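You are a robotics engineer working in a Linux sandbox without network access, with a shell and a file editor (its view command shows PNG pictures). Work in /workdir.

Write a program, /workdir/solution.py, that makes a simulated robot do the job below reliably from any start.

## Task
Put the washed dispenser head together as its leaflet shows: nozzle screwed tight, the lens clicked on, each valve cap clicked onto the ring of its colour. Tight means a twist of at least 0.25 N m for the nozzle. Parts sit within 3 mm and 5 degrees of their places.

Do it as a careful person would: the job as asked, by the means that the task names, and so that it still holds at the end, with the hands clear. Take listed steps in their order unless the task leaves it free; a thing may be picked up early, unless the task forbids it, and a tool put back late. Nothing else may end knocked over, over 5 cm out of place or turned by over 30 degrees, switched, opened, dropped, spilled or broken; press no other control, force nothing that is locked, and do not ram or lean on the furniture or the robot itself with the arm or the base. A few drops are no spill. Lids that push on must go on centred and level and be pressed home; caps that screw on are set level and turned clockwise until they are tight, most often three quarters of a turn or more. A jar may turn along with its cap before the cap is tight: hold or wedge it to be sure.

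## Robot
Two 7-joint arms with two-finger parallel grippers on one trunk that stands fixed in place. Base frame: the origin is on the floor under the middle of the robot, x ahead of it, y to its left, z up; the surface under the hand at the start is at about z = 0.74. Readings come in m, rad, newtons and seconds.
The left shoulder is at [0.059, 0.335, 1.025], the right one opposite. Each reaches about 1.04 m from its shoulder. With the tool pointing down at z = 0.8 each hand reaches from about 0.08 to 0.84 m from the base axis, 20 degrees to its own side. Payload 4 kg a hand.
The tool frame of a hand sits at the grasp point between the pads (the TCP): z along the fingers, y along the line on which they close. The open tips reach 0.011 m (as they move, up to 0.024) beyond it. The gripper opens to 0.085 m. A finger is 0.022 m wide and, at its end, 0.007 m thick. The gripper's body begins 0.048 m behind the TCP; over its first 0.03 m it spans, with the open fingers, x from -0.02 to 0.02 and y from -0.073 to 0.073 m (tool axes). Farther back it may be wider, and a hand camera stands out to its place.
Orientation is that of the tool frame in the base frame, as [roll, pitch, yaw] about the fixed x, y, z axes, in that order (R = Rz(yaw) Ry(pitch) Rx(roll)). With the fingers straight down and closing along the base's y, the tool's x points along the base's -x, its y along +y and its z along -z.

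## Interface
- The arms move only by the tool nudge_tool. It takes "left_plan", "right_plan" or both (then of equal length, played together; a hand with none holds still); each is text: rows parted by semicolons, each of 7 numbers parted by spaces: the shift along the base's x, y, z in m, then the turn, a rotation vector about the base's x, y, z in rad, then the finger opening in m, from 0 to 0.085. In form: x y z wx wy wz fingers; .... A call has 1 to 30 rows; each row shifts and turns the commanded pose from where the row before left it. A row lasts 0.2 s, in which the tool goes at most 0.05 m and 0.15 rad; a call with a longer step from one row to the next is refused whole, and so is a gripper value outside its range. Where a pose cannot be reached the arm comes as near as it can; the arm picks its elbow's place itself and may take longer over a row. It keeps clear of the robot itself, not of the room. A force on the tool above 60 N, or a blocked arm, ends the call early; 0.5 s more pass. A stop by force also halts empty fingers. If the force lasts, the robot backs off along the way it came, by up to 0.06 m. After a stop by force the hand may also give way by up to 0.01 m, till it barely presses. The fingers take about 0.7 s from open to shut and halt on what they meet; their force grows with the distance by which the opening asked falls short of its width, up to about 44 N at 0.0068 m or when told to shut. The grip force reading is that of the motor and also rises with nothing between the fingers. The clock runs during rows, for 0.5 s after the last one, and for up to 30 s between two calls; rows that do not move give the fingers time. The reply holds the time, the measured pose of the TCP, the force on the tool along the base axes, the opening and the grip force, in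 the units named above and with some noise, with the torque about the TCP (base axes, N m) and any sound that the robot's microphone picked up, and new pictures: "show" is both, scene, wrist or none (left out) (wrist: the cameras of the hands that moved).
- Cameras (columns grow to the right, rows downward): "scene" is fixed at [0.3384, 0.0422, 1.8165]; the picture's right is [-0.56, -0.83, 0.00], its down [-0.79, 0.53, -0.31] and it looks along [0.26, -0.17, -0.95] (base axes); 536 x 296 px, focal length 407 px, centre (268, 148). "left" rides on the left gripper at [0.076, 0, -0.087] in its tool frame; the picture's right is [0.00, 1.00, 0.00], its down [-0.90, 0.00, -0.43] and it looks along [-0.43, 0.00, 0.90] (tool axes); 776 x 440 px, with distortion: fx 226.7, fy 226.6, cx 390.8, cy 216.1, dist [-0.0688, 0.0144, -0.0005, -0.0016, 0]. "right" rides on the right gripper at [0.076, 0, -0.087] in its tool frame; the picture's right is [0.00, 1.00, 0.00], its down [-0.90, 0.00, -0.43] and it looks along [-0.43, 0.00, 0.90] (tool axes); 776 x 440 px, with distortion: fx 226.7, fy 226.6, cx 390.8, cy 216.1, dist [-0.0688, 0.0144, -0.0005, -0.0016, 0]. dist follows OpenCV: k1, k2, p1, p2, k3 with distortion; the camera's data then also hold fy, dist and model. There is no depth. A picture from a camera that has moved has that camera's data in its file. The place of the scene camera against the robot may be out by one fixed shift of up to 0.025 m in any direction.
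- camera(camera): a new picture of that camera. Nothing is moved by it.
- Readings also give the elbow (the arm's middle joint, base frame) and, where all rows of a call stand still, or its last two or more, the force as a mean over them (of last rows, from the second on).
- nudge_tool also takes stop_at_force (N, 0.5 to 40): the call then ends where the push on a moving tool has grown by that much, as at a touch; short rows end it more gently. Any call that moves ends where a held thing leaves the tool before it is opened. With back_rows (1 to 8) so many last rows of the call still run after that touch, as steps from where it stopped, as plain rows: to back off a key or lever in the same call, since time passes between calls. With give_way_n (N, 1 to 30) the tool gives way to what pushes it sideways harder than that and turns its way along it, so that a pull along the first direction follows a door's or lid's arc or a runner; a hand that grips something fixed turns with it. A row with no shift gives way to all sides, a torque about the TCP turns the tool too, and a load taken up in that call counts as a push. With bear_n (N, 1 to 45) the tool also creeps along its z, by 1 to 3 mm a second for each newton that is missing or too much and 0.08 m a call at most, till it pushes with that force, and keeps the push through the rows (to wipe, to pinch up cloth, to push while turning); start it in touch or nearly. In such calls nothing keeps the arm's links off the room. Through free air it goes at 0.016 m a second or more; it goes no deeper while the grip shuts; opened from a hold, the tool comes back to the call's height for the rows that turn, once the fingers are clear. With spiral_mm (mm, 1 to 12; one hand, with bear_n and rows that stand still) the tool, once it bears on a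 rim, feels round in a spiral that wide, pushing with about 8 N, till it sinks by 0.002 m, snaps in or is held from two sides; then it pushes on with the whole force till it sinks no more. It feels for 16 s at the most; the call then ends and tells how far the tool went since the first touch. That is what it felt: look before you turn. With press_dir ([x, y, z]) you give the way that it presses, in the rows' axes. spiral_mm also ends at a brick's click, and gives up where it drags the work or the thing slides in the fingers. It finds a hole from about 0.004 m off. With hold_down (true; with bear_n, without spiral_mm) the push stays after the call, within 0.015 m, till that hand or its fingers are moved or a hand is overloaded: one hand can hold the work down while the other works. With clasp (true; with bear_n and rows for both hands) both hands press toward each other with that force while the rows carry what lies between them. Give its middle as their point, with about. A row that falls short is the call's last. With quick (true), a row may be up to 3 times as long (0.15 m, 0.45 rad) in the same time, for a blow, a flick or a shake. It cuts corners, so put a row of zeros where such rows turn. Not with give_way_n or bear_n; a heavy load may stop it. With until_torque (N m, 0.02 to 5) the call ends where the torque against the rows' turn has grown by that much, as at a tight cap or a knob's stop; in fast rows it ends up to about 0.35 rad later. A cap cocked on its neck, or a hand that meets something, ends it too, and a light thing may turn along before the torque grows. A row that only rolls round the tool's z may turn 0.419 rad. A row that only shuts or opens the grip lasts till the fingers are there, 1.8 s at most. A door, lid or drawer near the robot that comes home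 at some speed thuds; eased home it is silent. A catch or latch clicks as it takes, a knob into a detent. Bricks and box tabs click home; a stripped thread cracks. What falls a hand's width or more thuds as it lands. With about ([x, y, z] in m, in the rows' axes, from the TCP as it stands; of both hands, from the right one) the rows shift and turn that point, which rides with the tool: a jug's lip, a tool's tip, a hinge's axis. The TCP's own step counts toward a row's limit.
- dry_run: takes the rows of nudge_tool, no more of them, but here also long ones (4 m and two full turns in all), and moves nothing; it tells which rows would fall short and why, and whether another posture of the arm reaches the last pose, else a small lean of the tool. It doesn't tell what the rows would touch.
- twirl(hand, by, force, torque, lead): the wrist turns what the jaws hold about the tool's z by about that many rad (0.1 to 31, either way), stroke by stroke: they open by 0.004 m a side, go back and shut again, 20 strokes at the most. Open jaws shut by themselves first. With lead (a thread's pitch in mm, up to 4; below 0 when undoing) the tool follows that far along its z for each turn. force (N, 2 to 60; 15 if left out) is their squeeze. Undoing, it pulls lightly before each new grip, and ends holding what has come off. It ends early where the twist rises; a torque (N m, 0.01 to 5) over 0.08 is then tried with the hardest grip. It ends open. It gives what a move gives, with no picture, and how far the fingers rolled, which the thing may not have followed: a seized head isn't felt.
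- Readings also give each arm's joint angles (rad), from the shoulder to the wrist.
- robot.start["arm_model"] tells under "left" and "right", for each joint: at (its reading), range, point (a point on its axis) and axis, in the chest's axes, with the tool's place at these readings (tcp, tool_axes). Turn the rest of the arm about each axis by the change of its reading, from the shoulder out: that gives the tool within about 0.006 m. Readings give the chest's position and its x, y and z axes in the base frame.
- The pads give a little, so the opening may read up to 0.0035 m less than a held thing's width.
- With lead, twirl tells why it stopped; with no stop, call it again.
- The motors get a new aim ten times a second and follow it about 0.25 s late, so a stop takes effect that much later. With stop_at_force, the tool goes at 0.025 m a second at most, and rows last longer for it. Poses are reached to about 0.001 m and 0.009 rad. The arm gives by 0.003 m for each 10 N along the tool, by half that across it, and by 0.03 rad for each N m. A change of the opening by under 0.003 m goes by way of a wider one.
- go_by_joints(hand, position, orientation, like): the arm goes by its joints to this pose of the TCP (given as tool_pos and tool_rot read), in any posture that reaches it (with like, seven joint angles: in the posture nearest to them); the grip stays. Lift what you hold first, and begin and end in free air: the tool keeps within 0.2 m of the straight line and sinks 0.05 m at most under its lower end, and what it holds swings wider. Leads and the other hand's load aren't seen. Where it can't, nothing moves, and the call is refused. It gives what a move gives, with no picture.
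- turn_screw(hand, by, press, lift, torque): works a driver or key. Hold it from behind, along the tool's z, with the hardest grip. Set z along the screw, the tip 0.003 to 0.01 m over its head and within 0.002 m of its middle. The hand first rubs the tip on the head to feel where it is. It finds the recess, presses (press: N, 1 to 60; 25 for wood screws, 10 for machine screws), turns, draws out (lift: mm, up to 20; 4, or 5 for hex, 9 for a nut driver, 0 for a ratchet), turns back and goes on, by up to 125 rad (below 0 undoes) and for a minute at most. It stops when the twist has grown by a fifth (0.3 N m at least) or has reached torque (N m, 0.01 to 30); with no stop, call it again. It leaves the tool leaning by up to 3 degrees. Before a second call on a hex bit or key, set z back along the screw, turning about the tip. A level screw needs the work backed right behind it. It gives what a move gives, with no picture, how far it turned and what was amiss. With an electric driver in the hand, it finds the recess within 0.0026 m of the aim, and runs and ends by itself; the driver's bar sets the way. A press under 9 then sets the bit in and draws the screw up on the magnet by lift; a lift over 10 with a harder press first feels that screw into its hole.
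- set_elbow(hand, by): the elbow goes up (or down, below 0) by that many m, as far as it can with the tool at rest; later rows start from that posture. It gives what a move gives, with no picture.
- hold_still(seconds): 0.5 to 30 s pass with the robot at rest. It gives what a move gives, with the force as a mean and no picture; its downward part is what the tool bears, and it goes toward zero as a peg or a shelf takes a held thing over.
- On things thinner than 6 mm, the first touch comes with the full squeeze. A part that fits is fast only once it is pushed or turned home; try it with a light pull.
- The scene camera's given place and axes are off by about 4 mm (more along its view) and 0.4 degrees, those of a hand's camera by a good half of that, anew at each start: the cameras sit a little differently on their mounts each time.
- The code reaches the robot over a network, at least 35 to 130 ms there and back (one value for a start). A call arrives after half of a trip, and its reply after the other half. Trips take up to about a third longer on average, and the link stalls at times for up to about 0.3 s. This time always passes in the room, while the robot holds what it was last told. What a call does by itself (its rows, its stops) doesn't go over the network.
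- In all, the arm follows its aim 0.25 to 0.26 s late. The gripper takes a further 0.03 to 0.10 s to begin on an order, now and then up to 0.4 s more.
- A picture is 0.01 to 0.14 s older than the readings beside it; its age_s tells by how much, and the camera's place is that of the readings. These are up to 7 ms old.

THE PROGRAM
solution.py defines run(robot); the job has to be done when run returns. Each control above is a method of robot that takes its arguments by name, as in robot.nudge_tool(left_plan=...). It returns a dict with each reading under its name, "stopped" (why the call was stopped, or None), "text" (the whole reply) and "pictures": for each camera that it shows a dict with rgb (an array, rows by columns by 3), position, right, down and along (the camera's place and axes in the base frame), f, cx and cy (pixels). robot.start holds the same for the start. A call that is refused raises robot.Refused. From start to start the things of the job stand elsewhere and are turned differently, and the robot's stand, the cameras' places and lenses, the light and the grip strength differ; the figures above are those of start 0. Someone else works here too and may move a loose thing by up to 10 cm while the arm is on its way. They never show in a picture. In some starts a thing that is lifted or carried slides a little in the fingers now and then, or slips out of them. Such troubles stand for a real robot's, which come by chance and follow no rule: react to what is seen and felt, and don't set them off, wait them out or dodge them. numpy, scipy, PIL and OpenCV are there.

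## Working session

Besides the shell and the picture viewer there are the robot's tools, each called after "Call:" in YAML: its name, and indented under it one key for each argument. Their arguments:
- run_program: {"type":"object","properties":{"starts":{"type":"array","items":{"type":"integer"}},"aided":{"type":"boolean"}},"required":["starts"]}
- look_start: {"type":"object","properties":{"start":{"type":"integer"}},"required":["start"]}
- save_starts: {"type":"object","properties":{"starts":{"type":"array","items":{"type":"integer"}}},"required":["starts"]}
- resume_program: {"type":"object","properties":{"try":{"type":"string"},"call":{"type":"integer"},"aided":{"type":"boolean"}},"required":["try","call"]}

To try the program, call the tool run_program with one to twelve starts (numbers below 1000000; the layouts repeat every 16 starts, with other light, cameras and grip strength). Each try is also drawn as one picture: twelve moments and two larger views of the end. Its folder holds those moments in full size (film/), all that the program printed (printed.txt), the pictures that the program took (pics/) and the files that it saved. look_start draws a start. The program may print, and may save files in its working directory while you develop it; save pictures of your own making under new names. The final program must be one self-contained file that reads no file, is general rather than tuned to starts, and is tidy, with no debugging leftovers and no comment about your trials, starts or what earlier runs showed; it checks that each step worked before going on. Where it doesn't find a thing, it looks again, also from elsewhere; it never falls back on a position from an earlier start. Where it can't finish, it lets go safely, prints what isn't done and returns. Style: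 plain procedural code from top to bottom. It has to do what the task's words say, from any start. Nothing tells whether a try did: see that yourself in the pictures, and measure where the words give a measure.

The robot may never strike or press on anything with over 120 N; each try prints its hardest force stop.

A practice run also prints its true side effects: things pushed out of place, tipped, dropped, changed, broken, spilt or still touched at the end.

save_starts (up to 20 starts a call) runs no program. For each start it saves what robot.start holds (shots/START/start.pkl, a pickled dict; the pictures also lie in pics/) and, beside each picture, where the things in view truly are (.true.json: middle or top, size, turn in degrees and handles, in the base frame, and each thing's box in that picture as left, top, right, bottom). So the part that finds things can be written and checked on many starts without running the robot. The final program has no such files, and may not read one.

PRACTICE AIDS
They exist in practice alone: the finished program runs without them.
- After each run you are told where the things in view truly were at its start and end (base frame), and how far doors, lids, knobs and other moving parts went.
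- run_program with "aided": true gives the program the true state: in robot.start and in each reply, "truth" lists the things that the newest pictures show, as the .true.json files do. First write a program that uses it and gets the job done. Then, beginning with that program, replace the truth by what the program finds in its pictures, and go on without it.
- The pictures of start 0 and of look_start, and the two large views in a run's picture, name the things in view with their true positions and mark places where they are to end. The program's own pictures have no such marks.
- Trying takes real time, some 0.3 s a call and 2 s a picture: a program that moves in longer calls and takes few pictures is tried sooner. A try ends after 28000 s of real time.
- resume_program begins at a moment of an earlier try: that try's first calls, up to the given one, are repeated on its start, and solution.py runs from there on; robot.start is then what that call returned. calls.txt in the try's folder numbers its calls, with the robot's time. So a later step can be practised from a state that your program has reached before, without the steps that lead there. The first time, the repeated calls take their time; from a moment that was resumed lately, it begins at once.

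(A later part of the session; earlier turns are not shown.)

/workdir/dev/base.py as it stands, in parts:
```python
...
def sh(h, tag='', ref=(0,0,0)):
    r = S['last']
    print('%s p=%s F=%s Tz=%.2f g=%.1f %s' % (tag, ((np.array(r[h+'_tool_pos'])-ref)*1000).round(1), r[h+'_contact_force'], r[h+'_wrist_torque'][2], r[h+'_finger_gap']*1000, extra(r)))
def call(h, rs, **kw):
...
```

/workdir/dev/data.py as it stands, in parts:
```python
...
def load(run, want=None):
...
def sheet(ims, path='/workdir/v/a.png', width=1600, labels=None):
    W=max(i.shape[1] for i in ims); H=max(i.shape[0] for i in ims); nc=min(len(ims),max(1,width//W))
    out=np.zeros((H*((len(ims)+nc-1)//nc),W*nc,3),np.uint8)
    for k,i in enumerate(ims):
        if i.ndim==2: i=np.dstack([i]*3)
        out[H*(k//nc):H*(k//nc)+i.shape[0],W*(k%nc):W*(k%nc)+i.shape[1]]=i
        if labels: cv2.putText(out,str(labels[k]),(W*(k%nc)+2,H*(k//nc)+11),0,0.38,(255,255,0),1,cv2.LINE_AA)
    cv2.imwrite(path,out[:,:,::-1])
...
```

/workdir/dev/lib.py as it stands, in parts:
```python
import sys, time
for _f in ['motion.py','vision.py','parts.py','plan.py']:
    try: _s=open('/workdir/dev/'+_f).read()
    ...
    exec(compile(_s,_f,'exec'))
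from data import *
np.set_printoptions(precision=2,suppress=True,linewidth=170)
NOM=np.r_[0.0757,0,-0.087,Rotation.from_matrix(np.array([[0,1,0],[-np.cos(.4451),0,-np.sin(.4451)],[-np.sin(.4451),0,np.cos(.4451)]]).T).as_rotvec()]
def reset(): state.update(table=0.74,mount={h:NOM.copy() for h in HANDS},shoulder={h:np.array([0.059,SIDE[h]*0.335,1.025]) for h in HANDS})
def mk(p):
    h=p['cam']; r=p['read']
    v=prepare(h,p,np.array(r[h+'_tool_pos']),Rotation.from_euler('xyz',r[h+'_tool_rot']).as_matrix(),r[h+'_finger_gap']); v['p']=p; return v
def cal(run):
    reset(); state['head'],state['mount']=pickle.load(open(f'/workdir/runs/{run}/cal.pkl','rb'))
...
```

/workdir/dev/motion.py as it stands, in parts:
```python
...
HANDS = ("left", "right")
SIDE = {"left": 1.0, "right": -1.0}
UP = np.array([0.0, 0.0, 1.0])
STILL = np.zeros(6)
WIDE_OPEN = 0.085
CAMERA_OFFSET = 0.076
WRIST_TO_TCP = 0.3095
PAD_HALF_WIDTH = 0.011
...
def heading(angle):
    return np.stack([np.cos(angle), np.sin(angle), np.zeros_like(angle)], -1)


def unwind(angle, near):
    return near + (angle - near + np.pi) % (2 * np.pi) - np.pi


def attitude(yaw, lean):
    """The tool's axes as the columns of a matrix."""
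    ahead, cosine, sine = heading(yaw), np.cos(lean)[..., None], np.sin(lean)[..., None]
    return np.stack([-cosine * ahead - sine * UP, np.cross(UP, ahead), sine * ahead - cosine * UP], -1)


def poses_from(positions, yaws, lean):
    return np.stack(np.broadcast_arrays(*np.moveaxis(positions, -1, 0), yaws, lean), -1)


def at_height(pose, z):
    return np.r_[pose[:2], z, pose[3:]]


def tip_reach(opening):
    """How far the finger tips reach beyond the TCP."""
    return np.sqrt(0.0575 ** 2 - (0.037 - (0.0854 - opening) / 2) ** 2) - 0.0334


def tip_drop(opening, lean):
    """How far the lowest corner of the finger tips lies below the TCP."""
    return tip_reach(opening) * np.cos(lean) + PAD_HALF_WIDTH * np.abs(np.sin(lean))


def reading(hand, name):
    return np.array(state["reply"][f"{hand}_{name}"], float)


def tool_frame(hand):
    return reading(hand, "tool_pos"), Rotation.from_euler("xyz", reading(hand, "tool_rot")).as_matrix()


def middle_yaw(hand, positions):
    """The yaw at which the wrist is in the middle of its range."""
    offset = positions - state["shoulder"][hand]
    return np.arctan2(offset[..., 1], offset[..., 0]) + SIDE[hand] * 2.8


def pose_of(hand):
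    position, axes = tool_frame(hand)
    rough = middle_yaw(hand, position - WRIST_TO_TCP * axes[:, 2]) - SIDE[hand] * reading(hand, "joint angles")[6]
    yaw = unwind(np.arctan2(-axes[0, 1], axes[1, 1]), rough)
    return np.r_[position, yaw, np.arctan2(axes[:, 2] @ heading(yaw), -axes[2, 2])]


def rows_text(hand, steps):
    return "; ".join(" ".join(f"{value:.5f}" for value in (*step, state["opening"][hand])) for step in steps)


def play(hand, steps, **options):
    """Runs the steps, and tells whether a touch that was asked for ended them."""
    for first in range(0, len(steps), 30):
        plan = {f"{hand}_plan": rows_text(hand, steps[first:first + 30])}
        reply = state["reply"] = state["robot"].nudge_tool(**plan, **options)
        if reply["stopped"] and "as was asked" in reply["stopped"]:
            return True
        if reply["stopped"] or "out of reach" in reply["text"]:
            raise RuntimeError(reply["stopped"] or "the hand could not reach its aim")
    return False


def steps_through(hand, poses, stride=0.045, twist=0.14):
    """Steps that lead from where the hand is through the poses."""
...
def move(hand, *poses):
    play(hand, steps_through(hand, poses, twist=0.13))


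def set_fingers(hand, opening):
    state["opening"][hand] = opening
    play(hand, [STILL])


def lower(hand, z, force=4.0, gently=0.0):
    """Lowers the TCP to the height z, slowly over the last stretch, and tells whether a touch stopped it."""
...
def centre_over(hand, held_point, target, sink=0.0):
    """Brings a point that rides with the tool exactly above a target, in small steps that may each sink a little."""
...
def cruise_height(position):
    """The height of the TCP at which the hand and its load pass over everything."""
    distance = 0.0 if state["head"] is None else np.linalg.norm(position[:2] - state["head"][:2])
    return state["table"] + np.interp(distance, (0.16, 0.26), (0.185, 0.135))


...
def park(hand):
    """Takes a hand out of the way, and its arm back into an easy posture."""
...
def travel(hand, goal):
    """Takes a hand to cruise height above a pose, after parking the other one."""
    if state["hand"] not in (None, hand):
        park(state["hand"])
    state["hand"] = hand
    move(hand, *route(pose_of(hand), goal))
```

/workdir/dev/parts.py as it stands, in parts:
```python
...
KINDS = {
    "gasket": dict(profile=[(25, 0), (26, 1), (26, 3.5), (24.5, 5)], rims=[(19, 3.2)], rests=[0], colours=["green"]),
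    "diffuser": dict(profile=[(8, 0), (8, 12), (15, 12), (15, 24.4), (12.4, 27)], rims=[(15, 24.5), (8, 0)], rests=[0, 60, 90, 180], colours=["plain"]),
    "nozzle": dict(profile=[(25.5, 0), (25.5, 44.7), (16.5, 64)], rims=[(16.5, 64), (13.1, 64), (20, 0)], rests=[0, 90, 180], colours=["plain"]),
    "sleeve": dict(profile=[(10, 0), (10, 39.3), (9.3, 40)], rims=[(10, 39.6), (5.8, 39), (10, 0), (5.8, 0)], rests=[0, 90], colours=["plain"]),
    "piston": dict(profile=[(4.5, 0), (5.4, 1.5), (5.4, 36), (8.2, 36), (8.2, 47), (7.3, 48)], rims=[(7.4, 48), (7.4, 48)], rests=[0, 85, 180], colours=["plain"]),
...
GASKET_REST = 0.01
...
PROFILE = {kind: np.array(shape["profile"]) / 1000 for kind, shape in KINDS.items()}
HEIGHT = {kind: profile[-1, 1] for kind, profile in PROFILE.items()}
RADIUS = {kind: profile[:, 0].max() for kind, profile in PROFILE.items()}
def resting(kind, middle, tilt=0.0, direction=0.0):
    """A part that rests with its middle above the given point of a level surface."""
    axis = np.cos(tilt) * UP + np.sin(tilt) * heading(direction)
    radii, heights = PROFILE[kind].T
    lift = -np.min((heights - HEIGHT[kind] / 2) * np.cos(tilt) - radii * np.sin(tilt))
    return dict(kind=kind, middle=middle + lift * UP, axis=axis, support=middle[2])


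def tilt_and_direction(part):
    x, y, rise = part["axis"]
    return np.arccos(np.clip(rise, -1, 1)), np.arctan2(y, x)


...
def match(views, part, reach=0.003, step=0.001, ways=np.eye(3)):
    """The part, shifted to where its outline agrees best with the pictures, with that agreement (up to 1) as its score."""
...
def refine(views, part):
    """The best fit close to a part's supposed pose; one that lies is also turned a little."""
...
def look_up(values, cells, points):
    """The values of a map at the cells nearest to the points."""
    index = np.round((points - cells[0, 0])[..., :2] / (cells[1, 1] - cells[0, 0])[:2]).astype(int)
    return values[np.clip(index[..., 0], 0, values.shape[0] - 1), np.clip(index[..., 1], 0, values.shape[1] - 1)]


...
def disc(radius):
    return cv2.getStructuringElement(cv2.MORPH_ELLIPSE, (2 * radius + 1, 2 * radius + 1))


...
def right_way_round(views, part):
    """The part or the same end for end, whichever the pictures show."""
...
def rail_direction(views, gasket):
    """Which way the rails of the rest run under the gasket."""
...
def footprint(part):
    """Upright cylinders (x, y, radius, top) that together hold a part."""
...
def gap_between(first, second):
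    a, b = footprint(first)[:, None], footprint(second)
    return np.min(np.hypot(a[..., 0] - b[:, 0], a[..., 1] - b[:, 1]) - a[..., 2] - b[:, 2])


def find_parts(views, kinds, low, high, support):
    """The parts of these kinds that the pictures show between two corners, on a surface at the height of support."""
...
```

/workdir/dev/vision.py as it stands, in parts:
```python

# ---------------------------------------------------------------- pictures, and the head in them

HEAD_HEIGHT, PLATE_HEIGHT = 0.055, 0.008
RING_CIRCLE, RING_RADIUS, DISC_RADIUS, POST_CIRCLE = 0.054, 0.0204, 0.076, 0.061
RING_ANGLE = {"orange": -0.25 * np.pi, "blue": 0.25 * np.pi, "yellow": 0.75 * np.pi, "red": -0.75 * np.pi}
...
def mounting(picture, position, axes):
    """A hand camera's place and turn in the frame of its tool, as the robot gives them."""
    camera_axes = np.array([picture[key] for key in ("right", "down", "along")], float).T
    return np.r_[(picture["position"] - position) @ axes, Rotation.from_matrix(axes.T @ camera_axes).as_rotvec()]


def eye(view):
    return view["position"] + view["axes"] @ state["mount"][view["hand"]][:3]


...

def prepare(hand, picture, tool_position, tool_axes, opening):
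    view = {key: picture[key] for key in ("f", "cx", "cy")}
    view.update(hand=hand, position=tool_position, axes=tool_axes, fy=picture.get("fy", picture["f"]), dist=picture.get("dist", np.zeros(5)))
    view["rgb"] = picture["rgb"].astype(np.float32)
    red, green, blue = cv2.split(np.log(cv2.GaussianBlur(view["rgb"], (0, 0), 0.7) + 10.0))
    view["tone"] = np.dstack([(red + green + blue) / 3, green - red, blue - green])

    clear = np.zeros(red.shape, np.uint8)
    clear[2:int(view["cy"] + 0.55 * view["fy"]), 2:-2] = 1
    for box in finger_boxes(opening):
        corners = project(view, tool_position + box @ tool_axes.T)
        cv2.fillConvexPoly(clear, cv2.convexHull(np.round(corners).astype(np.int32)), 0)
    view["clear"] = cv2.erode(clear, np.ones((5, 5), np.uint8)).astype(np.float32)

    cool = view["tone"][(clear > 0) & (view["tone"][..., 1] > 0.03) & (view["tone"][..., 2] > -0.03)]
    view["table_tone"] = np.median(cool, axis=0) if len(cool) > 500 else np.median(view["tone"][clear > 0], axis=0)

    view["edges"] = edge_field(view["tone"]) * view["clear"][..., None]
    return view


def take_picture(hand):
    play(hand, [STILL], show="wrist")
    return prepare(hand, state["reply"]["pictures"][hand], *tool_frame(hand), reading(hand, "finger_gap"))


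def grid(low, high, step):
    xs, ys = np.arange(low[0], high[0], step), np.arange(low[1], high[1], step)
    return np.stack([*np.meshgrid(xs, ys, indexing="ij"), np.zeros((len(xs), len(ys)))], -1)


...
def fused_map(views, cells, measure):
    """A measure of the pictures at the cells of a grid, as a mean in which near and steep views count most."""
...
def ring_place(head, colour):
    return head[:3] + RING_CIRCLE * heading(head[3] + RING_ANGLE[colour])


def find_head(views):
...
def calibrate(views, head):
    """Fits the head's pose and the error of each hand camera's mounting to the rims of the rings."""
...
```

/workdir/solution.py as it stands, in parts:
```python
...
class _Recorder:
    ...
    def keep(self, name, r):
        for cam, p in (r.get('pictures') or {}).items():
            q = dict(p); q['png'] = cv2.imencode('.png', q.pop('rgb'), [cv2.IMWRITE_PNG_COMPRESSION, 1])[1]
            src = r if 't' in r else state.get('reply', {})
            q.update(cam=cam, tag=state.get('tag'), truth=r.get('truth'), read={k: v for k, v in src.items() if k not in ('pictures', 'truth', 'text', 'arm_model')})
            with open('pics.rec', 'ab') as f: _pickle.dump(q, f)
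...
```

```bash
cd /workdir/dev
cat > plan.py <<'E'


# ---------------------------------------------------------------- planning a move

# In mm. From a part's foot up: grip is where the pads' middle takes it when it stands, waist the same when it lies.
# From the top of the head up: mouth is where its foot enters the close fit, seat where it stays, floor what the finger tips
# must keep above. Probe is the opening at which the tips meet the part's top.
FITS = {kind: dict(zip(("grip", "waist", "mouth", "seat", "floor", "probe"), np.array(values) / 1000)) for kind, values in {
    "gasket": (3, 3, 14.5, 0, 0, 42),
    "diffuser": (16, 19, 14.5, 2, 14.5, 0),
    "nozzle": (24, 26, 14.5, 5, 5, 24),
    "sleeve": (25, 22, 0, -26, 0, 0),
    "piston": (33, 17, 14, -22, 14, 0),
    "cap": (15, 17, 14, 0, 0, 0),
    "lens": (10, 12, 10, 0, 0, 0)}.items()}
TIP_MARGIN = 0.0015
FINGER_PLAY = 0.010
YAWS = np.radians(np.arange(0, 360, 10))


def map_obstacles(views, parts):
    """Maps the distances to what covers the table besides the parts: the head's plate, low things and tall things."""
    step = 0.002
    cells = grid((0.25, -0.66), (0.94, 0.66), step) + (state["table"] + 0.003) * UP
    solid = fused_map(views, cells, cover)[..., 0] > 0.65
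    for x, y, radius, _ in [cylinder for part in parts for cylinder in footprint(part)]:
        solid &= np.hypot(cells[..., 0] - x, cells[..., 1] - y) > radius + 0.005
    labels = cv2.connectedComponents(cv2.morphologyEx(solid.astype(np.uint8), cv2.MORPH_OPEN, disc(3)))[1]
    solid = (labels > 0) & (np.bincount(labels.ravel())[labels] * step ** 2 > 0.0012)
    plate = solid & (np.linalg.norm(cells[..., :2] - state["head"][:2], axis=-1) < 0.128)
    labels = cv2.connectedComponents((solid & ~plate).astype(np.uint8))[1]
    tall = (labels > 0) & np.isin(labels, np.r_[labels[-1], labels[:, 0], labels[:, -1]])
    tall = cv2.morphologyEx(tall.astype(np.uint8), cv2.MORPH_CLOSE, disc(25)) > 0
    distances = [(ndimage.distance_transform_edt(~mask) - ndimage.distance_transform_edt(mask)) * step if mask.any()
                 else np.ones(mask.shape) for mask in (plate, solid & ~plate, tall)]
    state["map"] = np.dstack(distances), cells


def believed():
    """The loose parts that are taken for real: of each sort the most trusted, as many as are still to be fitted."""
    parts = []
    for sort in dict.fromkeys(state["to do"]):
        found = [part for part in state["loose"] if (part["kind"], part["colour"]) == sort]
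        parts += sorted(found, key=lambda part: -part["trust"])[:state["to do"].count(sort)]
    return parts


def clearance(points, without=None):
    """How far points stay from everything around; a gap in height counts fourfold."""
    height = points[..., 2] - state["table"]
    if state["map"] is None:
        return 4 * height
    plate, low, tall = np.moveaxis(look_up(*state["map"], points), -1, 0)
    nearest = np.min([4 * height, np.maximum(plate, 4 * (height - 0.012)), np.maximum(low, 4 * (height - 0.03)), tall + height / 2], 0)
    others = [footprint(part) for part in believed() + state["fitted"] if part is not without]
    for x, y, radius, top in np.concatenate([[[*state["head"][:2], DISC_RADIUS, state["head"][2]]], *others]):
        sideways = np.hypot(points[..., 0] - x, points[..., 1] - y) - radius
        nearest = np.minimum(nearest, np.maximum(sideways, 4 * (points[..., 2] - top)))
    return nearest


def hand_points(opening):
    """Points on the ledges of the fingers, the gripper's body, the camera and the wrist, in the tool frame."""
    half, tip = opening / 2, tip_reach(opening)
    ledges = [(np.linspace(-0.011, 0.011, 3), (half, half + 0.0075), tip),
              (np.linspace(-0.011, 0.011, 3), (half + 0.013,), tip - 0.013),
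              (np.linspace(-0.02, 0.02, 4), half + np.linspace(0.002, 0.034, 3), tip - 0.038),
              (np.linspace(-0.02, 0.02, 3), np.linspace(0.009, 0.073, 4), -0.046),
              (np.linspace(0.045, 0.105, 4), (0.009, 0.028), -0.07)]
    points = [(x, side * y, z) for xs, ys, z in ledges for x in xs for y in ys for side in (-1, 1)]
    for radius, z in ((0.046, -0.075), (0.06, -0.14), (0.06, -0.22), (0.07, -0.31)):
        points += list(radius * heading(np.arange(12) * np.pi / 6) + z * UP)
    return np.array(points)


def crowding(poses, opening, without=None):
    """The cost of the hand's coming close to things in each of the poses."""
    points = poses[..., None, :3] + hand_points(opening) @ np.swapaxes(attitude(poses[..., 3], poses[..., 4]), -1, -2)
    nearest = clearance(points, without)
    return 12 * np.maximum(1 - nearest.min(-1) / 0.007, 0) ** 3 + 20 * np.maximum(1 - nearest / 0.02, 0).mean(-1)


def wound(hand, poses):
    """The same poses, with each yaw as the wrist of this hand reaches it."""
    wrists = poses[..., :3] - WRIST_TO_TCP * attitude(poses[..., 3], poses[..., 4])[..., 2]
    return poses_from(poses[..., :3], unwind(poses[..., 3], middle_yaw(hand, wrists)), poses[..., 4])


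def strain(hand, poses):
    """The cost of an arm's being stretched, folded, twisted or bent back in each of the poses and at cruise height above it."""
    along = attitude(poses[..., 3], poses[..., 4])[..., 2]
    wrists = poses[..., :3] - WRIST_TO_TCP * along
    arms = wrists - state["shoulder"][hand]
    stretch = np.linalg.norm(arms + np.maximum(cruise_height(poses) - poses[..., 2], 0)[..., None] * UP, axis=-1)
    fold = np.linalg.norm(arms, axis=-1)
    twist = np.abs(wound(hand, poses)[..., 3] - middle_yaw(hand, wrists))
    excess = np.array([(stretch - 0.69) / 0.037, (0.36 - fold) / 0.09, (twist - 2.1) / 0.5, (-0.45 - (along * arms).sum(-1) / fold) / 0.25])
    return np.where(excess < 1, 3 * np.maximum(excess, 0) ** 2, 1000 * excess).sum(0)


def ways_to_grip(part):
    """Ways to take a part: the yaws, the lean, the turn that is to follow, whether by its ends, and a sideways shift."""
    tilt, direction = tilt_and_direction(part)
    if tilt < 0.3:
        yaws = part["rails"] + np.add.outer((0, np.pi), (-0.3, -0.15, 0, 0.15, 0.3)).ravel() if "rails" in part else YAWS
        ways = [(yaws, lean, 0.0, False, 0.0) for lean in (0.0, 0.15, -0.15, 0.3, -0.3)]
    else:
        yaws, turn = (YAWS if tilt > 3 else np.array([direction])), min(tilt, np.pi / 2)
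        ways = [way for lean in (0.55, 0.35) for way in ((yaws + np.pi, lean, -turn, False, 0.0), (yaws, lean - turn, turn, False, 0.0))]
        ways += [(yaws + quarter * np.pi / 2, lean, 0.0, quarter % 2 == 1 and tilt < 3, shift) for quarter in range(4)
                 for lean, shift in ((0.0, 0.0), (0.3, 0.0), (-0.3, 0.0), (0.0, 0.006), (0.0, -0.006))]
    return [dict(zip(("yaws", "lean", "turn", "by ends", "shift"), way)) for way in ways]


def grip_poses(part, way, yaws):
    """The poses in which the fingers take a part in this way, and its width between them."""
    kind = part["kind"]
    height = FITS[kind]["grip" if part["axis"][2] > 0.95 else "waist"]
    width = 2 * (np.interp(height, *PROFILE[kind].T[::-1]) if way["turn"] or abs(part["axis"][2]) < 0.9 else RADIUS[kind])
    if way["by ends"]:
        height, width = HEIGHT[kind] / 2, HEIGHT[kind]
    pads = part["middle"] + (height - HEIGHT[kind] / 2) * part["axis"] + way["shift"] * heading(yaws)
    positions = pads - (tip_reach(width) - 0.008) * attitude(yaws, way["lean"])[..., 2]
    floor = state["table"] if "rails" in part else part["support"]
    positions[..., 2] = np.maximum(positions[..., 2], floor + TIP_MARGIN + tip_drop(width, way["lean"]))
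    return poses_from(positions, yaws, way["lean"]), width


def in_hand(part, position, axes, width):
    return dict(kind=part["kind"], colour=part["colour"], middle=(part["middle"] - position) @ axes, axis=part["axis"] @ axes, width=width)


def release_poses(held, spots, floor, yaws, lean):
    """The poses in which a held part rests on the spots, or as low above them as the finger tips allow."""
    axes = attitude(yaws, lean)
    tilt = np.arccos(np.clip(attitude(0.0, lean)[2] @ held["axis"], -1, 1))
    positions = spots + resting(held["kind"], np.zeros(3), tilt)["middle"] - axes @ held["middle"]
    positions[..., 2] = np.maximum(positions[..., 2], floor + TIP_MARGIN + tip_drop(held["width"], lean))
    return poses_from(positions, yaws, lean)


def free_spots():
    """A few roomy places on the table that both hands reach."""
    spots = grid((0.34, -0.2), (0.49, 0.21), 0.02).reshape(-1, 3) + state["table"] * UP
    room = np.minimum(clearance(spots + 0.02 * UP), 0.07)
    chosen = []
    for index in np.argsort(-room + 0.05 * np.abs(spots[:, 0] - 0.43)):
        if room[index] > 0.8 * room.max() and all(np.linalg.norm(spots[index] - spot) > 0.07 for spot in chosen):
            chosen.append(spots[index])
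    return np.array(chosen[:6])


def plans_for(part, seat):
    """Plans, each with its cost, to take a part to its seat or else to a free spot, where it is to stand or be easier to take."""
    plans, spots = [], free_spots()
    for way in ways_to_grip(part):
        picks, width = grip_poses(part, way, way["yaws"])
        held = in_hand(part, picks[0, :3], attitude(*picks[0, 3:]), width)
        pick_cost = crowding(picks, width + FINGER_PLAY, part) + 8 * min(abs(way["lean"]), 0.3) + 0.3 * (1 - np.cos(picks[:, 3]))
        goals = [(spots, state["table"], 0 if way["turn"] else 15)]
        if part["axis"][2] > 0.95:
            goals.append((seat[None], state["head"][2] + FITS[part["kind"]]["floor"], 0))
        for places, floor, price in goals:
            releases = release_poses(held, places[:, None], floor, YAWS, way["lean"] + way["turn"]).reshape(-1, 5)
            release_cost = crowding(releases, width + FINGER_PLAY, part) + price
            for hand in HANDS:
                starts, ends = wound(hand, picks), wound(hand, releases)
                change = 0.3 * np.abs(starts[:, 3] - pose_of(hand)[3]) if hand == state["hand"] else 2.0
                costs = (pick_cost + strain(hand, starts) + change)[:, None] + release_cost + strain(hand, ends)
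                costs += 0.3 * np.abs(starts[:, None, 3] - ends[:, 3]) + 2 * np.linalg.norm(starts[:, None, :2] - ends[:, :2], axis=-1)
                for _ in range(2):
                    first, last = np.unravel_index(costs.argmin(), costs.shape)
                    plans.append(dict(cost=costs[first, last], hand=hand, part=part, way=way, pick=starts[first], width=width, floor=floor,
                                      release=ends[last], spot=places[last // len(YAWS)], to_seat=floor > state["table"]))
                    costs[:, np.abs(ends[:, 3] - ends[last, 3]) < 0.5] = np.inf
    return plans


def within_reach(plan):
    """Asks the robot whether the arm can follow a plan from where it is."""
    hand, pick, release = plan["hand"], plan["pick"], plan["release"]
    poses = [at_height(pick, cruise_height(pick)), pick, at_height(pick, cruise_height(pick)), at_height(release, cruise_height(release)), release]
    steps = steps_through(hand, poses, stride=0.2, twist=0.6)
    text = state["robot"].dry_run(**{f"{hand}_plan": rows_text(hand, steps[:30])})["text"]
    note("dry", text)  #D
    return "short" not in text
E
cat > main.py <<'E'


# ---------------------------------------------------------------- looking around

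def look_down(hand, point, yaw, height=0.0):
    """A picture from as nearly above a point, and as near to the yaw, as the hand safely gets."""
    yaws, short = yaw + YAWS, np.array([0.0, 0.04, 0.08, 0.12])[:, None]
    poses = poses_from(point + (CAMERA_OFFSET - short)[..., None] * heading(yaws), yaws, 0.0)
    poses[..., 2] = np.maximum(cruise_height(poses), state["table"] + height)
    costs = strain(hand, poses) / 3 + 5 * crowding(poses, WIDE_OPEN) + 2 * np.abs(unwind(YAWS, 0)) + 40 * short
    travel(hand, wound(hand, poses.reshape(-1, 5)[costs.argmin()]))
    return take_picture(hand)


def look_from(hand, stations):
    """Pictures from above each of the stations, looking away from the robot."""
    state["opening"][hand] = WIDE_OPEN
    return [look_down(hand, np.r_[x, y, 0], middle_yaw(hand, np.r_[x, y, 0]) - 2.3 * SIDE[hand], 0.19) for x, y in stations]


def survey():
    """Pictures of the whole table by both hands, each time from somewhat other places."""
    state["tag"] = "survey"  #D
    shift = 0.03 * np.sin(2.0 * state["surveys"])
    state["surveys"] += 1
    stations = np.array([(0.33, 0.38), (0.47, 0.38), (0.61, 0.38), (0.61, 0.12), (0.47, 0.12), (0.33, 0.12)]) - (abs(shift), shift)
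    hands = sorted(HANDS, key=lambda hand: hand != state["hand"])
    return [view for hand in hands for view in look_from(hand, stations * (1, SIDE[hand]))]


def note_parts(views, low, high, support):
    """Replaces what is known of the loose parts between two corners by what the pictures show."""
    kinds = list(dict.fromkeys(kind for kind, _ in state["to do"]))
    found = find_parts(views, kinds, np.array(low), np.array(high), support)
    for part in found:
        part["trust"] -= sum(np.linalg.norm((part["middle"] - place)[:2]) < 0.015 for place in state["doubted"])
    found = [part for part in found if all(gap_between(part, other) > -0.004 for other in state["fitted"] if support > state["table"])]
    kept = [part for part in state["loose"] if support > state["table"] or np.any(part["middle"][:2] < low) or np.any(part["middle"][:2] > high)]
    state["loose"] = found + [part for part in kept if all(gap_between(part, other) > -0.004 for other in found if other["trust"] > part["trust"] - 1)]
    note("found", [brief(part) for part in found])  #D


def take_stock(views):
    note_parts(views, (0.24, -0.64), (0.9, 0.64), state["table"])
    map_obstacles(views, believed())


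def look_around(point):
    """Looks anew at the parts near a point."""
    state["tag"] = "around"  #D
    hand = state["hand"] if SIDE[state["hand"]] * point[1] > -0.08 else HANDS[int(point[1] < 0)]
    stations = np.clip(point[:2] + np.array([(-0.12, 0.0), (-0.02, 0.08), (-0.02, -0.08), (0.05, 0.0)]), (0.31, -0.45), (0.62, 0.45))
    views = look_from(hand, stations)
    note_parts(views, point[:2] - 0.14, point[:2] + 0.14, state["table"])
    return views


def search_everywhere():
    """Looks for missing parts on the whole table, and then on the head and its plate."""
    take_stock(survey())
    if len([part for part in believed() if part["trust"] > 2.5]) < len(state["to do"]):
        views = look_around(state["head"])
        for support in (state["head"][2], state["table"] + PLATE_HEIGHT):
            note_parts(views, state["head"][:2] - 0.1, state["head"][:2] + 0.1, support)


def feel_top(hand, pose, opening, lowest, force=3.0):
    """Lowers the finger tips from a pose until they touch; gives the height of their middle, or None if they met nothing."""
    move(hand, pose)
    set_fingers(hand, opening)
    drop = tip_reach(opening) * np.cos(pose[4])
    return reading(hand, "tool_pos")[2] - drop if lower(hand, lowest + drop, force, gently=0.012) else None


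def locate_head():
    """Finds the head, feels for its height, and fits its pose and the cameras' mountings to close pictures. Gives the survey."""
    for _ in range(3):
        views = survey()
        head = find_head(views)
        if head is not None:
            break
    else:
        raise RuntimeError("the dispenser head was not found")
    state["head"] = head
    state["tag"] = "head"  #D
    close = [view for view in views if np.linalg.norm((eye(view) - head[:3])[:2] + (0.1, 0)) < 0.22]
    for hand in sorted(HANDS, key=lambda hand: hand != state["hand"]):
        state["opening"][hand] = WIDE_OPEN
        poses = poses_from(head[:3] + 0.06 * UP, middle_yaw(hand, head[:3]) + SIDE[hand] * np.array([-2.2, -0.8, 0.6, 2.0]), 0.0)
        poses[:, :3] += 0.02 * heading(middle_yaw(hand, head[:3]) - SIDE[hand] * 2.8 + np.pi)
        travel(hand, poses[0])
        for pose in poses:
            move(hand, pose)
            close.append(take_picture(hand))
    bare = head[:3] + RING_CIRCLE * heading(head[3] + SIDE[hand] * np.pi / 2)
    top = feel_top(hand, np.r_[bare[:2], poses[-1, 2:]], 0.0, head[2] - 0.012)
    if top is None:
        raise RuntimeError("the top of the dispenser head could not be felt")
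    state["table"] = top - HEAD_HEIGHT
    state["head"], agreement = calibrate(close, np.r_[head[:2], top, head[3]])
    note("head", state["head"] * 1000, agreement)  #D
    if agreement < 0.4:
        raise RuntimeError("the rings of the dispenser head could not be made out")
    return views


# ---------------------------------------------------------------- handling a part

def forget(part):
    state["loose"] = [other for other in state["loose"] if other is not part]


def look_again(part, view):
    """Sharpens the pose of a part by one more close picture; if that does not show it, the part counts as gone."""
    seen = match([view], match([view], part, 0.0042, 0.0007), 0.0006, 0.0002)
    note("seen", brief(seen))  #D
    if seen["score"] < 0.22:
        forget(part)
        state["doubted"].append(part["middle"])
        state["missing at"] = part["middle"]
        raise RuntimeError("it is not where it was seen")
    part["views"] = part.get("views", []) + [view]
    part.update(refine(part["views"], dict(part, middle=seen["middle"])))


def inspect(plan):
    """Looks at a part from above, to learn exactly where and how it rests."""
    state["tag"] = "A"  #D
    part = plan["part"]
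    look_again(part, look_down(plan["hand"], part["middle"], plan["pick"][3]))
    part.update(right_way_round(part["views"], part))
    if part["kind"] == "gasket" and abs(part["support"] - state["table"] - GASKET_REST) < 0.001:
        part["rails"] = rail_direction(part["views"], part)


def pick_up(plan):
    """Takes a part, looking once more on the way down and before the fingers close."""
    hand, part, way = plan["hand"], plan["part"], plan["way"]
    first_direction = tilt_and_direction(part)[1]

    def aim():
        turned = unwind(tilt_and_direction(part)[1] - first_direction, 0) if abs(part["axis"][2]) < 0.9 else 0.0
        return grip_poses(part, way, plan["pick"][3] + turned)[0]

    state["tag"] = "B"  #D
    state["opening"][hand] = plan["width"] + FINGER_PLAY
    travel(hand, aim())
    move(hand, at_height(aim(), max(state["table"] + 0.115, aim()[2] + 0.05)))
    look_again(part, take_picture(hand))
    move(hand, at_height(aim(), pose_of(hand)[2]))
    if lower(hand, aim()[2], force=5.0):
        forget(part)
        state["missing at"] = part["middle"]
        raise RuntimeError("the fingers met something on the way down")
    state["tag"] = "C"  #D
    look_again(part, take_picture(hand))
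    move(hand, aim())
    set_fingers(hand, 0.0)
    forget(part)
    gap = reading(hand, "finger_gap")
    if abs(gap - plan["width"]) > 0.004:
        set_fingers(hand, min(max(gap, plan["width"]) + FINGER_PLAY, WIDE_OPEN))
        state["missing at"] = part["middle"]
        raise RuntimeError("the fingers did not close on it")
    held = state["held"] = in_hand(part, *tool_frame(hand), plan["width"])
    held["middle"][1] = 0.0
    note("held", held["middle"] * 1000, held["axis"], gap * 1000)  #D


def let_go(hand):
    set_fingers(hand, min(state["held"]["width"] + FINGER_PLAY, WIDE_OPEN))
    state["held"] = None


def put_down(hand, spot, yaw, lean):
    """Sets the held part down on the table, by feel."""
    held = state["held"]
    pose = release_poses(held, spot, state["table"], yaw, lean)
    travel(hand, pose)
    lower(hand, pose[2] - 0.015, force=3.0, gently=0.025)
    position, axes = tool_frame(hand)
    part = dict(held, middle=position + axes @ held["middle"], axis=axes @ held["axis"])
    tilt, direction = tilt_and_direction(part)
    tilt = min(np.radians(KINDS[held["kind"]]["rests"]), key=lambda rest: abs(rest - tilt))
    let_go(hand)
    state["loose"].append(dict(resting(held["kind"], np.r_[part["middle"][:2], state["table"]], tilt, direction), colour=held["colour"], trust=5.0))
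    move(hand, at_height(pose_of(hand), cruise_height(pose)))


def put_aside(hand):
    """Sets the held part down in a free spot, the way it hangs."""
    here, spots = pose_of(hand), free_spots()
    poses = wound(hand, release_poses(state["held"], spots[:, None], state["table"], YAWS, here[4]))
    costs = crowding(poses, state["held"]["width"] + FINGER_PLAY) + strain(hand, poses) + np.linalg.norm(poses - here, axis=-1)
    spot, yaw = np.unravel_index(costs.argmin(), costs.shape)
    put_down(hand, spots[spot], *poses[spot, yaw, 3:])


def has_slid(hand):
    """Whether a picture shows the held part elsewhere in the fingers than it was taken."""
    state["tag"] = "H"  #D
    view, held = take_picture(hand), state["held"]
    position, axes = tool_frame(hand)
    part = dict(held, middle=position + axes @ held["middle"], axis=axes @ held["axis"])
    ways = axes.T[[0, 2, 1]]
    stayed, moved = match([view], part, 0.0006, 0.0002, ways), match([view], part, 0.012, 0.0004, ways)
    note("slid?", stayed["score"], moved["score"], (moved["middle"] - part["middle"]) @ axes * 1000)  #D
    return moved["score"] > stayed["score"] + 0.12


def insert(plan):
    """Brings the held part to its seat and lets it go there."""
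    hand, held, seat = plan["hand"], state["held"], plan["spot"]
    fit = FITS[held["kind"]]
    foot = held["middle"] - held["axis"] * HEIGHT[held["kind"]] / 2
    pose = release_poses(held, seat, plan["floor"], plan["release"][3], np.arctan2(-held["axis"][0], -held["axis"][2]))
    at_mouth = state["head"][2] + fit["mouth"] - attitude(*pose[3:])[2] @ foot
    travel(hand, pose)
    if has_slid(hand):
        raise RuntimeError("it has slid in the fingers")
    if lower(hand, at_mouth + 0.022):
        raise RuntimeError("something is in the way of its seat")
    move(hand, at_height(pose, at_mouth + 0.02))
    if lower(hand, at_mouth + 0.008):
        raise RuntimeError("something is in the way of its seat")
    centre_over(hand, foot, seat, sink=0.001)
    note("centred", (tool_frame(hand)[0] + tool_frame(hand)[1] @ foot - seat) * 1000)  #D
    lower(hand, pose[2], force=3.0, gently=0.05)
    note("down", (tool_frame(hand)[0] + tool_frame(hand)[1] @ foot - seat) * 1000, (pose_of(hand)[2] - pose[2]) * 1000, reading(hand, "contact_force"))  #D
    if pose_of(hand)[2] > max(at_mouth - 0.005, pose[2] + 0.0015) or pose_of(hand)[2] > at_mouth - 0.001:
        feel_way_in(hand)
        note("spiral", (tool_frame(hand)[0] + tool_frame(hand)[1] @ foot - seat) * 1000, state["reply"]["text"][-500:])  #D
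        if pose_of(hand)[2] > at_mouth - 0.002:
            raise RuntimeError("it does not go into its seat")
    if held["kind"] in ("cap", "lens"):
        lower(hand, pose[2] - 0.008, force=20.0 if held["kind"] == "cap" else 8.0, gently=0.05)
        note("pressed", (pose_of(hand)[2] - pose[2]) * 1000, "snap" in state["reply"]["text"])  #D
    let_go(hand)


def feel_way_in(hand):
    """Lets the held part feel round for its hole, then eases off any sideways push."""
    plan = {f"{hand}_plan": rows_text(hand, [STILL] * 3)}
    state["reply"] = state["robot"].nudge_tool(**plan, bear_n=8, spiral_mm=4, press_dir=[0, 0, -1])
    note("spiral raw", state["reply"]["stopped"], state["reply"]["text"][-500:])  #D
    state["reply"] = state["robot"].nudge_tool(**plan, give_way_n=2)


def screw_nozzle(turns):
    """Turns the nozzle by so many turns, or until it is tight; tells whether it got tight."""
    head = state["head"]
    poses = {hand: np.r_[head[:2], head[2] + 0.038, middle_yaw(hand, head[:3]), 0.0] for hand in HANDS}
    hand = min(HANDS, key=lambda hand: strain(hand, poses[hand]) + 3 * (hand != state["hand"]))
    state["opening"][hand] = 2 * RADIUS["nozzle"] + FINGER_PLAY
    travel(hand, poses[hand])
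    if lower(hand, poses[hand][2] + 0.001):
        return False
    centre_over(hand, np.zeros(3), head[:3])
    for _ in range(turns):
        reply = state["reply"] = state["robot"].twirl(hand=hand, by=2 * np.pi, force=30, torque=0.45, lead=2)
        note("twirl", reply["stopped"], reply["text"][-400:])  #D
        if "rose to the torque asked for" in reply["text"]:
            return True
    return False


def seating_error(hand, kind, seat):
    """How far a part stands proud of its seat, by touch; None if there is none."""
    here = pose_of(hand)
    tips = np.r_[seat[:2], state["head"][2] + FITS[kind]["mouth"] + HEIGHT[kind] + 0.006]
    above = np.r_[tips - tip_reach(FITS[kind]["probe"]) * attitude(*here[3:])[:, 2], here[3:]]
    expected = state["head"][2] + FITS[kind]["seat"] + HEIGHT[kind] + min(PAD_HALF_WIDTH, PROFILE[kind][-1, 0]) * abs(np.sin(here[4]))
    move(hand, at_height(here, above[2]))
    top = feel_top(hand, above, FITS[kind]["probe"], expected - 0.004)
    return None if top is None else top - expected


def choose_plan(sort, seat):
    """The best plan for one of the loose parts of a sort that the arms can follow."""
    parts = [part for part in believed() if (part["kind"], part["colour"]) == sort]
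    if not parts:
        state["missing at"] = "anywhere"
        raise RuntimeError("none is in sight")
    plans = [plan for part in parts for plan in plans_for(part, seat)]
    plans.sort(key=lambda plan: plan["cost"] + 5 * max(3 - plan["part"]["trust"], 0) - ("views" in plan["part"]))
    for plan in plans[:12]:
        if plan["cost"] < 300 and ("views" not in plan["part"] or within_reach(plan)):
            note("plan", plan["hand"], round(plan["cost"], 1), brief(plan["part"]), plan["pick"], plan["release"], plan["to_seat"])  #D
            return plan
    raise RuntimeError("neither hand can take it")


def recover():
    """Puts down what is still held after a mishap, and looks for what went missing."""
    hand = state["hand"]
    if state["held"] and reading(hand, "finger_gap") < state["held"]["width"] - 0.008:
        state["held"], state["missing at"] = None, reading(hand, "tool_pos")
    if state["held"]:
        put_aside(hand)
    place, state["missing at"] = state["missing at"], None
    if isinstance(place, str):
        search_everywhere()
    elif place is not None:
        look_around(place)


def install(sort, place):
    """Fits one part of a sort at a place of the head, and tells whether it sits there in the end."""
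    kind = sort[0]
    seat = place + (FITS[kind]["seat"] + (0.006 if kind == "nozzle" else 0.0)) * UP
    for _ in range(24):
        try:
            recover()
            plan = choose_plan(sort, seat)
            if "views" not in plan["part"]:
                inspect(plan)
                continue
            pick_up(plan)
            if not plan["to_seat"]:
                put_down(plan["hand"], plan["spot"], *plan["release"][3:])
                continue
            insert(plan)
            tight = kind != "nozzle" or screw_nozzle(6)
            error = seating_error(state["hand"], kind, seat)
            note("seated", kind, error and error * 1000, tight)  #D
            if error is not None and abs(error) < 0.0018 and tight:
                state["fitted"].append(dict(resting(kind, place + FITS[kind]["seat"] * UP), colour=sort[1]))
                return True
            state["missing at"] = seat
            raise RuntimeError("it does not sit in its place")
        except (RuntimeError, state["robot"].Refused) as mishap:
            print(f"{kind}: {mishap}")
    return False


# ---------------------------------------------------------------- the job

def run(robot):
    robot = _Recorder(robot)  #D
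    start = robot.start
    state.update(robot=robot, reply=start, hand=None, held=None, head=None, map=None, table=0.74, surveys=0, loose=[], fitted=[], doubted=[])
    state.update({"missing at": None, "opening": dict.fromkeys(HANDS, WIDE_OPEN),
                  "shoulder": {hand: np.array(start["chest position"]) + start["arm_model"][hand]["point"][1] for hand in HANDS},
                  "mount": {hand: mounting(start["pictures"][hand], *tool_frame(hand)) for hand in HANDS}})
    rings = ("orange", "red", "yellow", "blue")
    steps = [("gasket", "green", "boss"), ("diffuser", "plain", "boss"), ("nozzle", "plain", "boss")]
    steps += [(kind, "plain", ring) for kind in ("sleeve", "piston") for ring in rings]
    steps += [("cap", ring, ring) for ring in rings] + [("lens", "red", "post")]
    state["to do"] = [step[:2] for step in steps]
    try:
        for hand in HANDS:
            park(hand)
        take_stock(locate_head())
        head = state["head"]
        places = {"boss": head[:3], "post": head[:3] - POST_CIRCLE * heading(head[3]), **{ring: ring_place(head, ring) for ring in rings}}
        for kind, colour, place in steps:
            if not install((kind, colour), places[place]):
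                break
            state["to do"].pop(0)
        if state["held"]:
            put_aside(state["hand"])
    except (RuntimeError, robot.Refused) as mishap:
        print(mishap)
    if state["hand"]:
        park(state["hand"])
    left = [f"{kind} ({place})" for kind, _, place in steps[len(steps) - len(state["to do"]):]]
    print("Not done: " + ", ".join(left) if left else "The dispenser head is together.")
E
cat > rec.py <<'E'


import pickle as _pickle, time as _time
np.set_printoptions(precision=2, suppress=True, linewidth=200)
def _log(*a):
    with open('log.txt', 'a') as f: print('%6.1f' % state.get('reply', {}).get('t', 0), *[('%.2f' % x if isinstance(x, float) else x) for x in a], file=f)
def note(*a): _log('##', *a)
_print = print
def print(*a, **k):
    if 'file' not in k: _log('!!', *a)
    _print(*a, **k)
def brief(p):
    return '%s/%s(%.1f %.1f %.0f t%.0f d%.0f s%.2f T%.1f)' % (p['kind'], p.get('colour', '')[:3], *(p['middle'] * 1000), *np.degrees(tilt_and_direction(p)), p.get('score', 0), p.get('trust', 0))
class _Recorder:
    def __init__(self, robot):
        self.__dict__['r'] = robot; self.__dict__['n'] = [0]
        self.keep('start', robot.start)
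    def keep(self, name, r):
        for cam, p in (r.get('pictures') or {}).items():
            q = dict(p); q['png'] = cv2.imencode('.png', q.pop('rgb'), [cv2.IMWRITE_PNG_COMPRESSION, 1])[1]
            src = r if 't' in r else state.get('reply', {})
            q.update(cam=cam, tag=state.get('tag'), truth=r.get('truth'), read={k: v for k, v in src.items() if k not in ('pictures', 'truth', 'text', 'arm_model')},
                     state={k: state.get(k) for k in ('head', 'table', 'mount', 'held', 'to do')}, n=self.n[0])
            with open('pics.rec', 'ab') as f: _pickle.dump(q, f)
    def __getattr__(self, name):
        a = getattr(self.r, name)
        if name in ('start', 'Refused'): return a
        def f(**kw):
            self.n[0] += 1
            r = a(**kw); self.keep(name, r)
            h = kw.get('hand') or ('left' if 'left_plan' in kw else 'right')
            if 't' in r and name != 'dry_run':
                extra = ' | '.join(l for l in r['text'].split('\n') if not l.startswith(('left_', 'right_', 'chest', 't:')) and 'joints allow' not in l and 'picture' not in l)
                _log('  c%d' % self.n[0], name[:5], h[0], kw.get(h + '_plan', '').count(';') + 1, {k: v for k, v in kw.items() if 'plan' not in k and k not in ('like', 'orientation', 'position', 'hand')} or '',
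                     (np.array(r[h + '_tool_pos']) * 1000).round(1), np.array(r[h + '_contact_force']), '%.1f' % (r[h + '_finger_gap'] * 1000), np.array(r[h + '_joint angles']).round(1), extra[:400].replace("the force on the tool changed by as much as was asked; the commanded pose now lies on the row's line, as far along as the tool got", 'TOUCH'))
            if r.get('truth'): state['truth'] = r['truth']
            return r
        return f
E
cat > build.py <<'E'
import sys,re
final='final' in sys.argv
src=''.join(open('/workdir/dev/'+f).read() for f in ['motion.py','vision.py','parts.py','plan.py','main.py'])
if final: src=''.join(l for l in src.splitlines(True) if not l.rstrip().endswith('#D'))
else:
    src+=open('/workdir/dev/rec.py').read()
    for a in sys.argv[1:]: src+='\n'+open('/workdir/dev/'+a).read()
compile(src,'solution.py','exec')
open('/workdir/solution.py','w').write(src); print(len(src.splitlines()),'lines')
E
python - <<'E'
s=open('motion.py').read()
s=s.replace('''    distance = 0.0 if state["head"] is None else np.linalg.norm(position[:2] - state["head"][:2])
''','''    distance = 0.0 if state["head"] is None else np.linalg.norm(position[..., :2] - state["head"][:2], axis=-1)
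''')
open('motion.py','w').write(s)
s=open('lib.py').read()
s=s.replace("['motion.py','vision.py','parts.py','plan.py']","['motion.py','vision.py','parts.py','plan.py','main.py']")
s=s.replace("from data import *","from data import *\ndef note(*a): pass\nexec('def brief'+open('/workdir/dev/rec.py').read().split('def brief')[1].split('class ')[0])")
open('lib.py','w').write(s)
E
python build.py; python -m pyflakes ../solution.py 2>/dev/null | head
cat > t25.py <<'E'
from lib import *
run='009_start11'; cal(run)
V=[mk(p) for p in load(run,lambda q:q['tag']=='survey2')]
rings=list(RING_ANGLE)
state.update({'to do':[('gasket','green'),('diffuser','plain'),('nozzle','plain')]+[('sleeve','plain')]*4+[('piston','plain')]*4+[('cap',r) for r in rings]+[('lens','red')],'loose':[],'fitted':[],'doubted':[],'hand':'left','reply':V[0]['p']['read'],'map':None})
t=time.time(); take_stock(V); print(time.time()-t)
for p in believed():
    t=time.time()
    seat=state['head'][:3] if p['kind'] in('gasket','diffuser','nozzle') else ring_place(state['head'],p['colour'] if p['kind']=='cap' else 'blue')
    P=sorted(plans_for(p,seat+FITS[p['kind']]['seat']*UP),key=lambda q:q['cost']); q=P[0]
    print(brief(p),q['hand'],'%.1f'%q['cost'],q['pick'],q['release'],q['to_seat'],'%.1fs'%(time.time()-t))
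M=state['map'][0]; im=((M<0)*255).astype(np.uint8)
for s in free_spots(): r,c=((s[:2]-(0.25,-0.66))/0.002).astype(int); im[r-2:r+3,c-2:c+3]=255
sheet([cv2.resize(im[::-1,::-1],None,fx=1.5,fy=1.5)])
E
OMP_NUM_THREADS=1 python t25.py
```

```text
1221 lines
31.5715434551239
gasket/gre(589.4 -158.7 752 t0 d0 s0.74 T6.0) left 2.8 [ 0.59 -0.16  0.77 -0.17  0.15] [0.58 0.08 0.82 0.17 0.15] True 0.4s
diffuser/pla(670.4 -84.0 754 t0 d0 s0.64 T5.4) right 2.7 [ 0.67 -0.08  0.77 -0.35  0.  ] [ 0.58  0.08  0.83 -0.35  0.  ] True 0.4s
nozzle/pla(483.1 -153.9 772 t0 d0 s0.65 T6.7) left 0.6 [ 0.48 -0.15  0.78  0.52  0.  ] [0.58 0.08 0.84 0.52 0.  ] True 0.4s
sleeve/pla(623.1 448.5 760 t0 d0 s0.61 T4.9) left 1.9 [0.62 0.45 0.78 0.87 0.  ] [0.62 0.12 0.82 0.87 0.  ] True 0.4s
sleeve/pla(693.1 389.1 760 t0 d0 s0.61 T4.8) left 1.8 [0.69 0.39 0.78 0.87 0.  ] [0.62 0.12 0.82 0.87 0.  ] True 0.4s
sleeve/pla(726.1 300.0 750 t90 d88 s0.49 T4.7) left 5.6 [0.73 0.31 0.77 4.67 0.35] [ 0.4  -0.05  0.77  3.49 -1.22] False 1.2s
sleeve/pla(345.8 272.2 750 t90 d65 s0.46 T3.7) left 3.6 [ 0.35  0.29  0.76  1.14 -1.02] [0.39 0.19 0.78 1.05 0.55] False 1.2s
piston/pla(411.7 111.5 747 t85 d-132 s0.44 T4.2) left 4.3 [0.41 0.11 0.77 0.85 0.35] [ 0.41  0.22  0.76  1.22 -1.13] False 1.2s
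piston/pla(521.8 224.0 764 t0 d0 s0.50 T3.9) left 0.4 [0.52 0.22 0.79 0.52 0.  ] [0.62 0.12 0.83 0.52 0.  ] True 0.4s
piston/pla(606.9 212.1 764 t0 d0 s0.46 T3.5) left 0.3 [0.61 0.21 0.79 0.52 0.  ] [0.62 0.12 0.83 0.52 0.  ] True 0.4s
piston/pla(551.9 313.7 747 t85 d-31 s0.26 T1.9) left 21.8 [0.55 0.31 0.77 2.61 0.  ] [0.4  0.2  0.77 2.62 0.  ] False 1.2s
cap/ora(659.8 -217.1 756 t0 d0 s0.69 T6.2) right 3.2 [ 0.66 -0.22  0.77 -0.52  0.  ] [ 0.62  0.04  0.83 -0.52  0.  ] True 0.4s
cap/blu(431.2 74.3 756 t0 d0 s0.73 T6.6) left 1.2 [0.43 0.07 0.77 0.   0.  ] [0.62 0.12 0.83 0.35 0.  ] True 0.4s
cap/yel(555.6 -77.6 756 t0 d0 s0.69 T6.1) left 0.5 [ 0.56 -0.08  0.77  0.52  0.  ] [0.54 0.12 0.83 0.52 0.  ] True 0.4s
cap/red(695.4 -26.2 756 t0 d0 s0.69 T6.1) left 3.0 [ 0.69 -0.03  0.77  0.17  0.3 ] [0.54 0.04 0.82 0.17 0.3 ] True 0.4s
lens/red(681.1 -311.5 748 t90 d-115 s0.68 T4.7) right 6.4 [ 0.68 -0.32  0.76 -2.   -1.02] [ 0.39 -0.11  0.77 -1.92  0.55] False 1.2s
```

View /workdir/v/a.png

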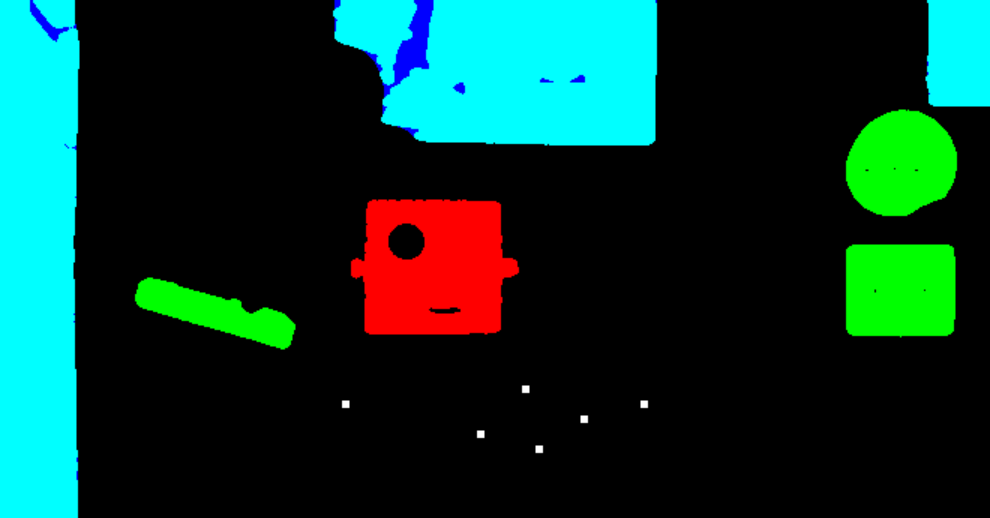

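```bash
cd /workdir/dev
python - <<'E'
s=open('plan.py').read()
s=s.replace('''    for x, y, radius, _ in [cylinder for part in parts for cylinder in footprint(part)]:
        solid &= np.hypot(cells[..., 0] - x, cells[..., 1] - y) > radius + 0.005
''','''    bulky = cv2.morphologyEx(solid.astype(np.uint8), cv2.MORPH_OPEN, disc(8)) > 0
    for x, y, radius, _ in [cylinder for part in parts for cylinder in footprint(part)]:
        solid &= (np.hypot(cells[..., 0] - x, cells[..., 1] - y) > radius + 0.005) | (bulky & (radius < 0.012))
''')
s=s.replace('''    tall = cv2.morphologyEx(tall.astype(np.uint8), cv2.MORPH_CLOSE, disc(25)) > 0
''','''    tall = cv2.morphologyEx(tall.astype(np.uint8), cv2.MORPH_CLOSE, disc(25))
    for contour in cv2.findContours(tall, cv2.RETR_EXTERNAL, cv2.CHAIN_APPROX_SIMPLE)[0]:
        cv2.fillConvexPoly(tall, cv2.boxPoints(cv2.minAreaRect(contour)).astype(np.int32), 1)
''').replace("solid & ~plate, tall)]","solid & ~plate, tall > 0)]")
s=s.replace('8 * min(abs(way["lean"]), 0.3)','18 * min(abs(way["lean"]), 0.3)').replace('== state["hand"] else 2.0','== state["hand"] else 1.5')
open('plan.py','w').write(s)
E
python build.py
```

```text
1224 lines
```

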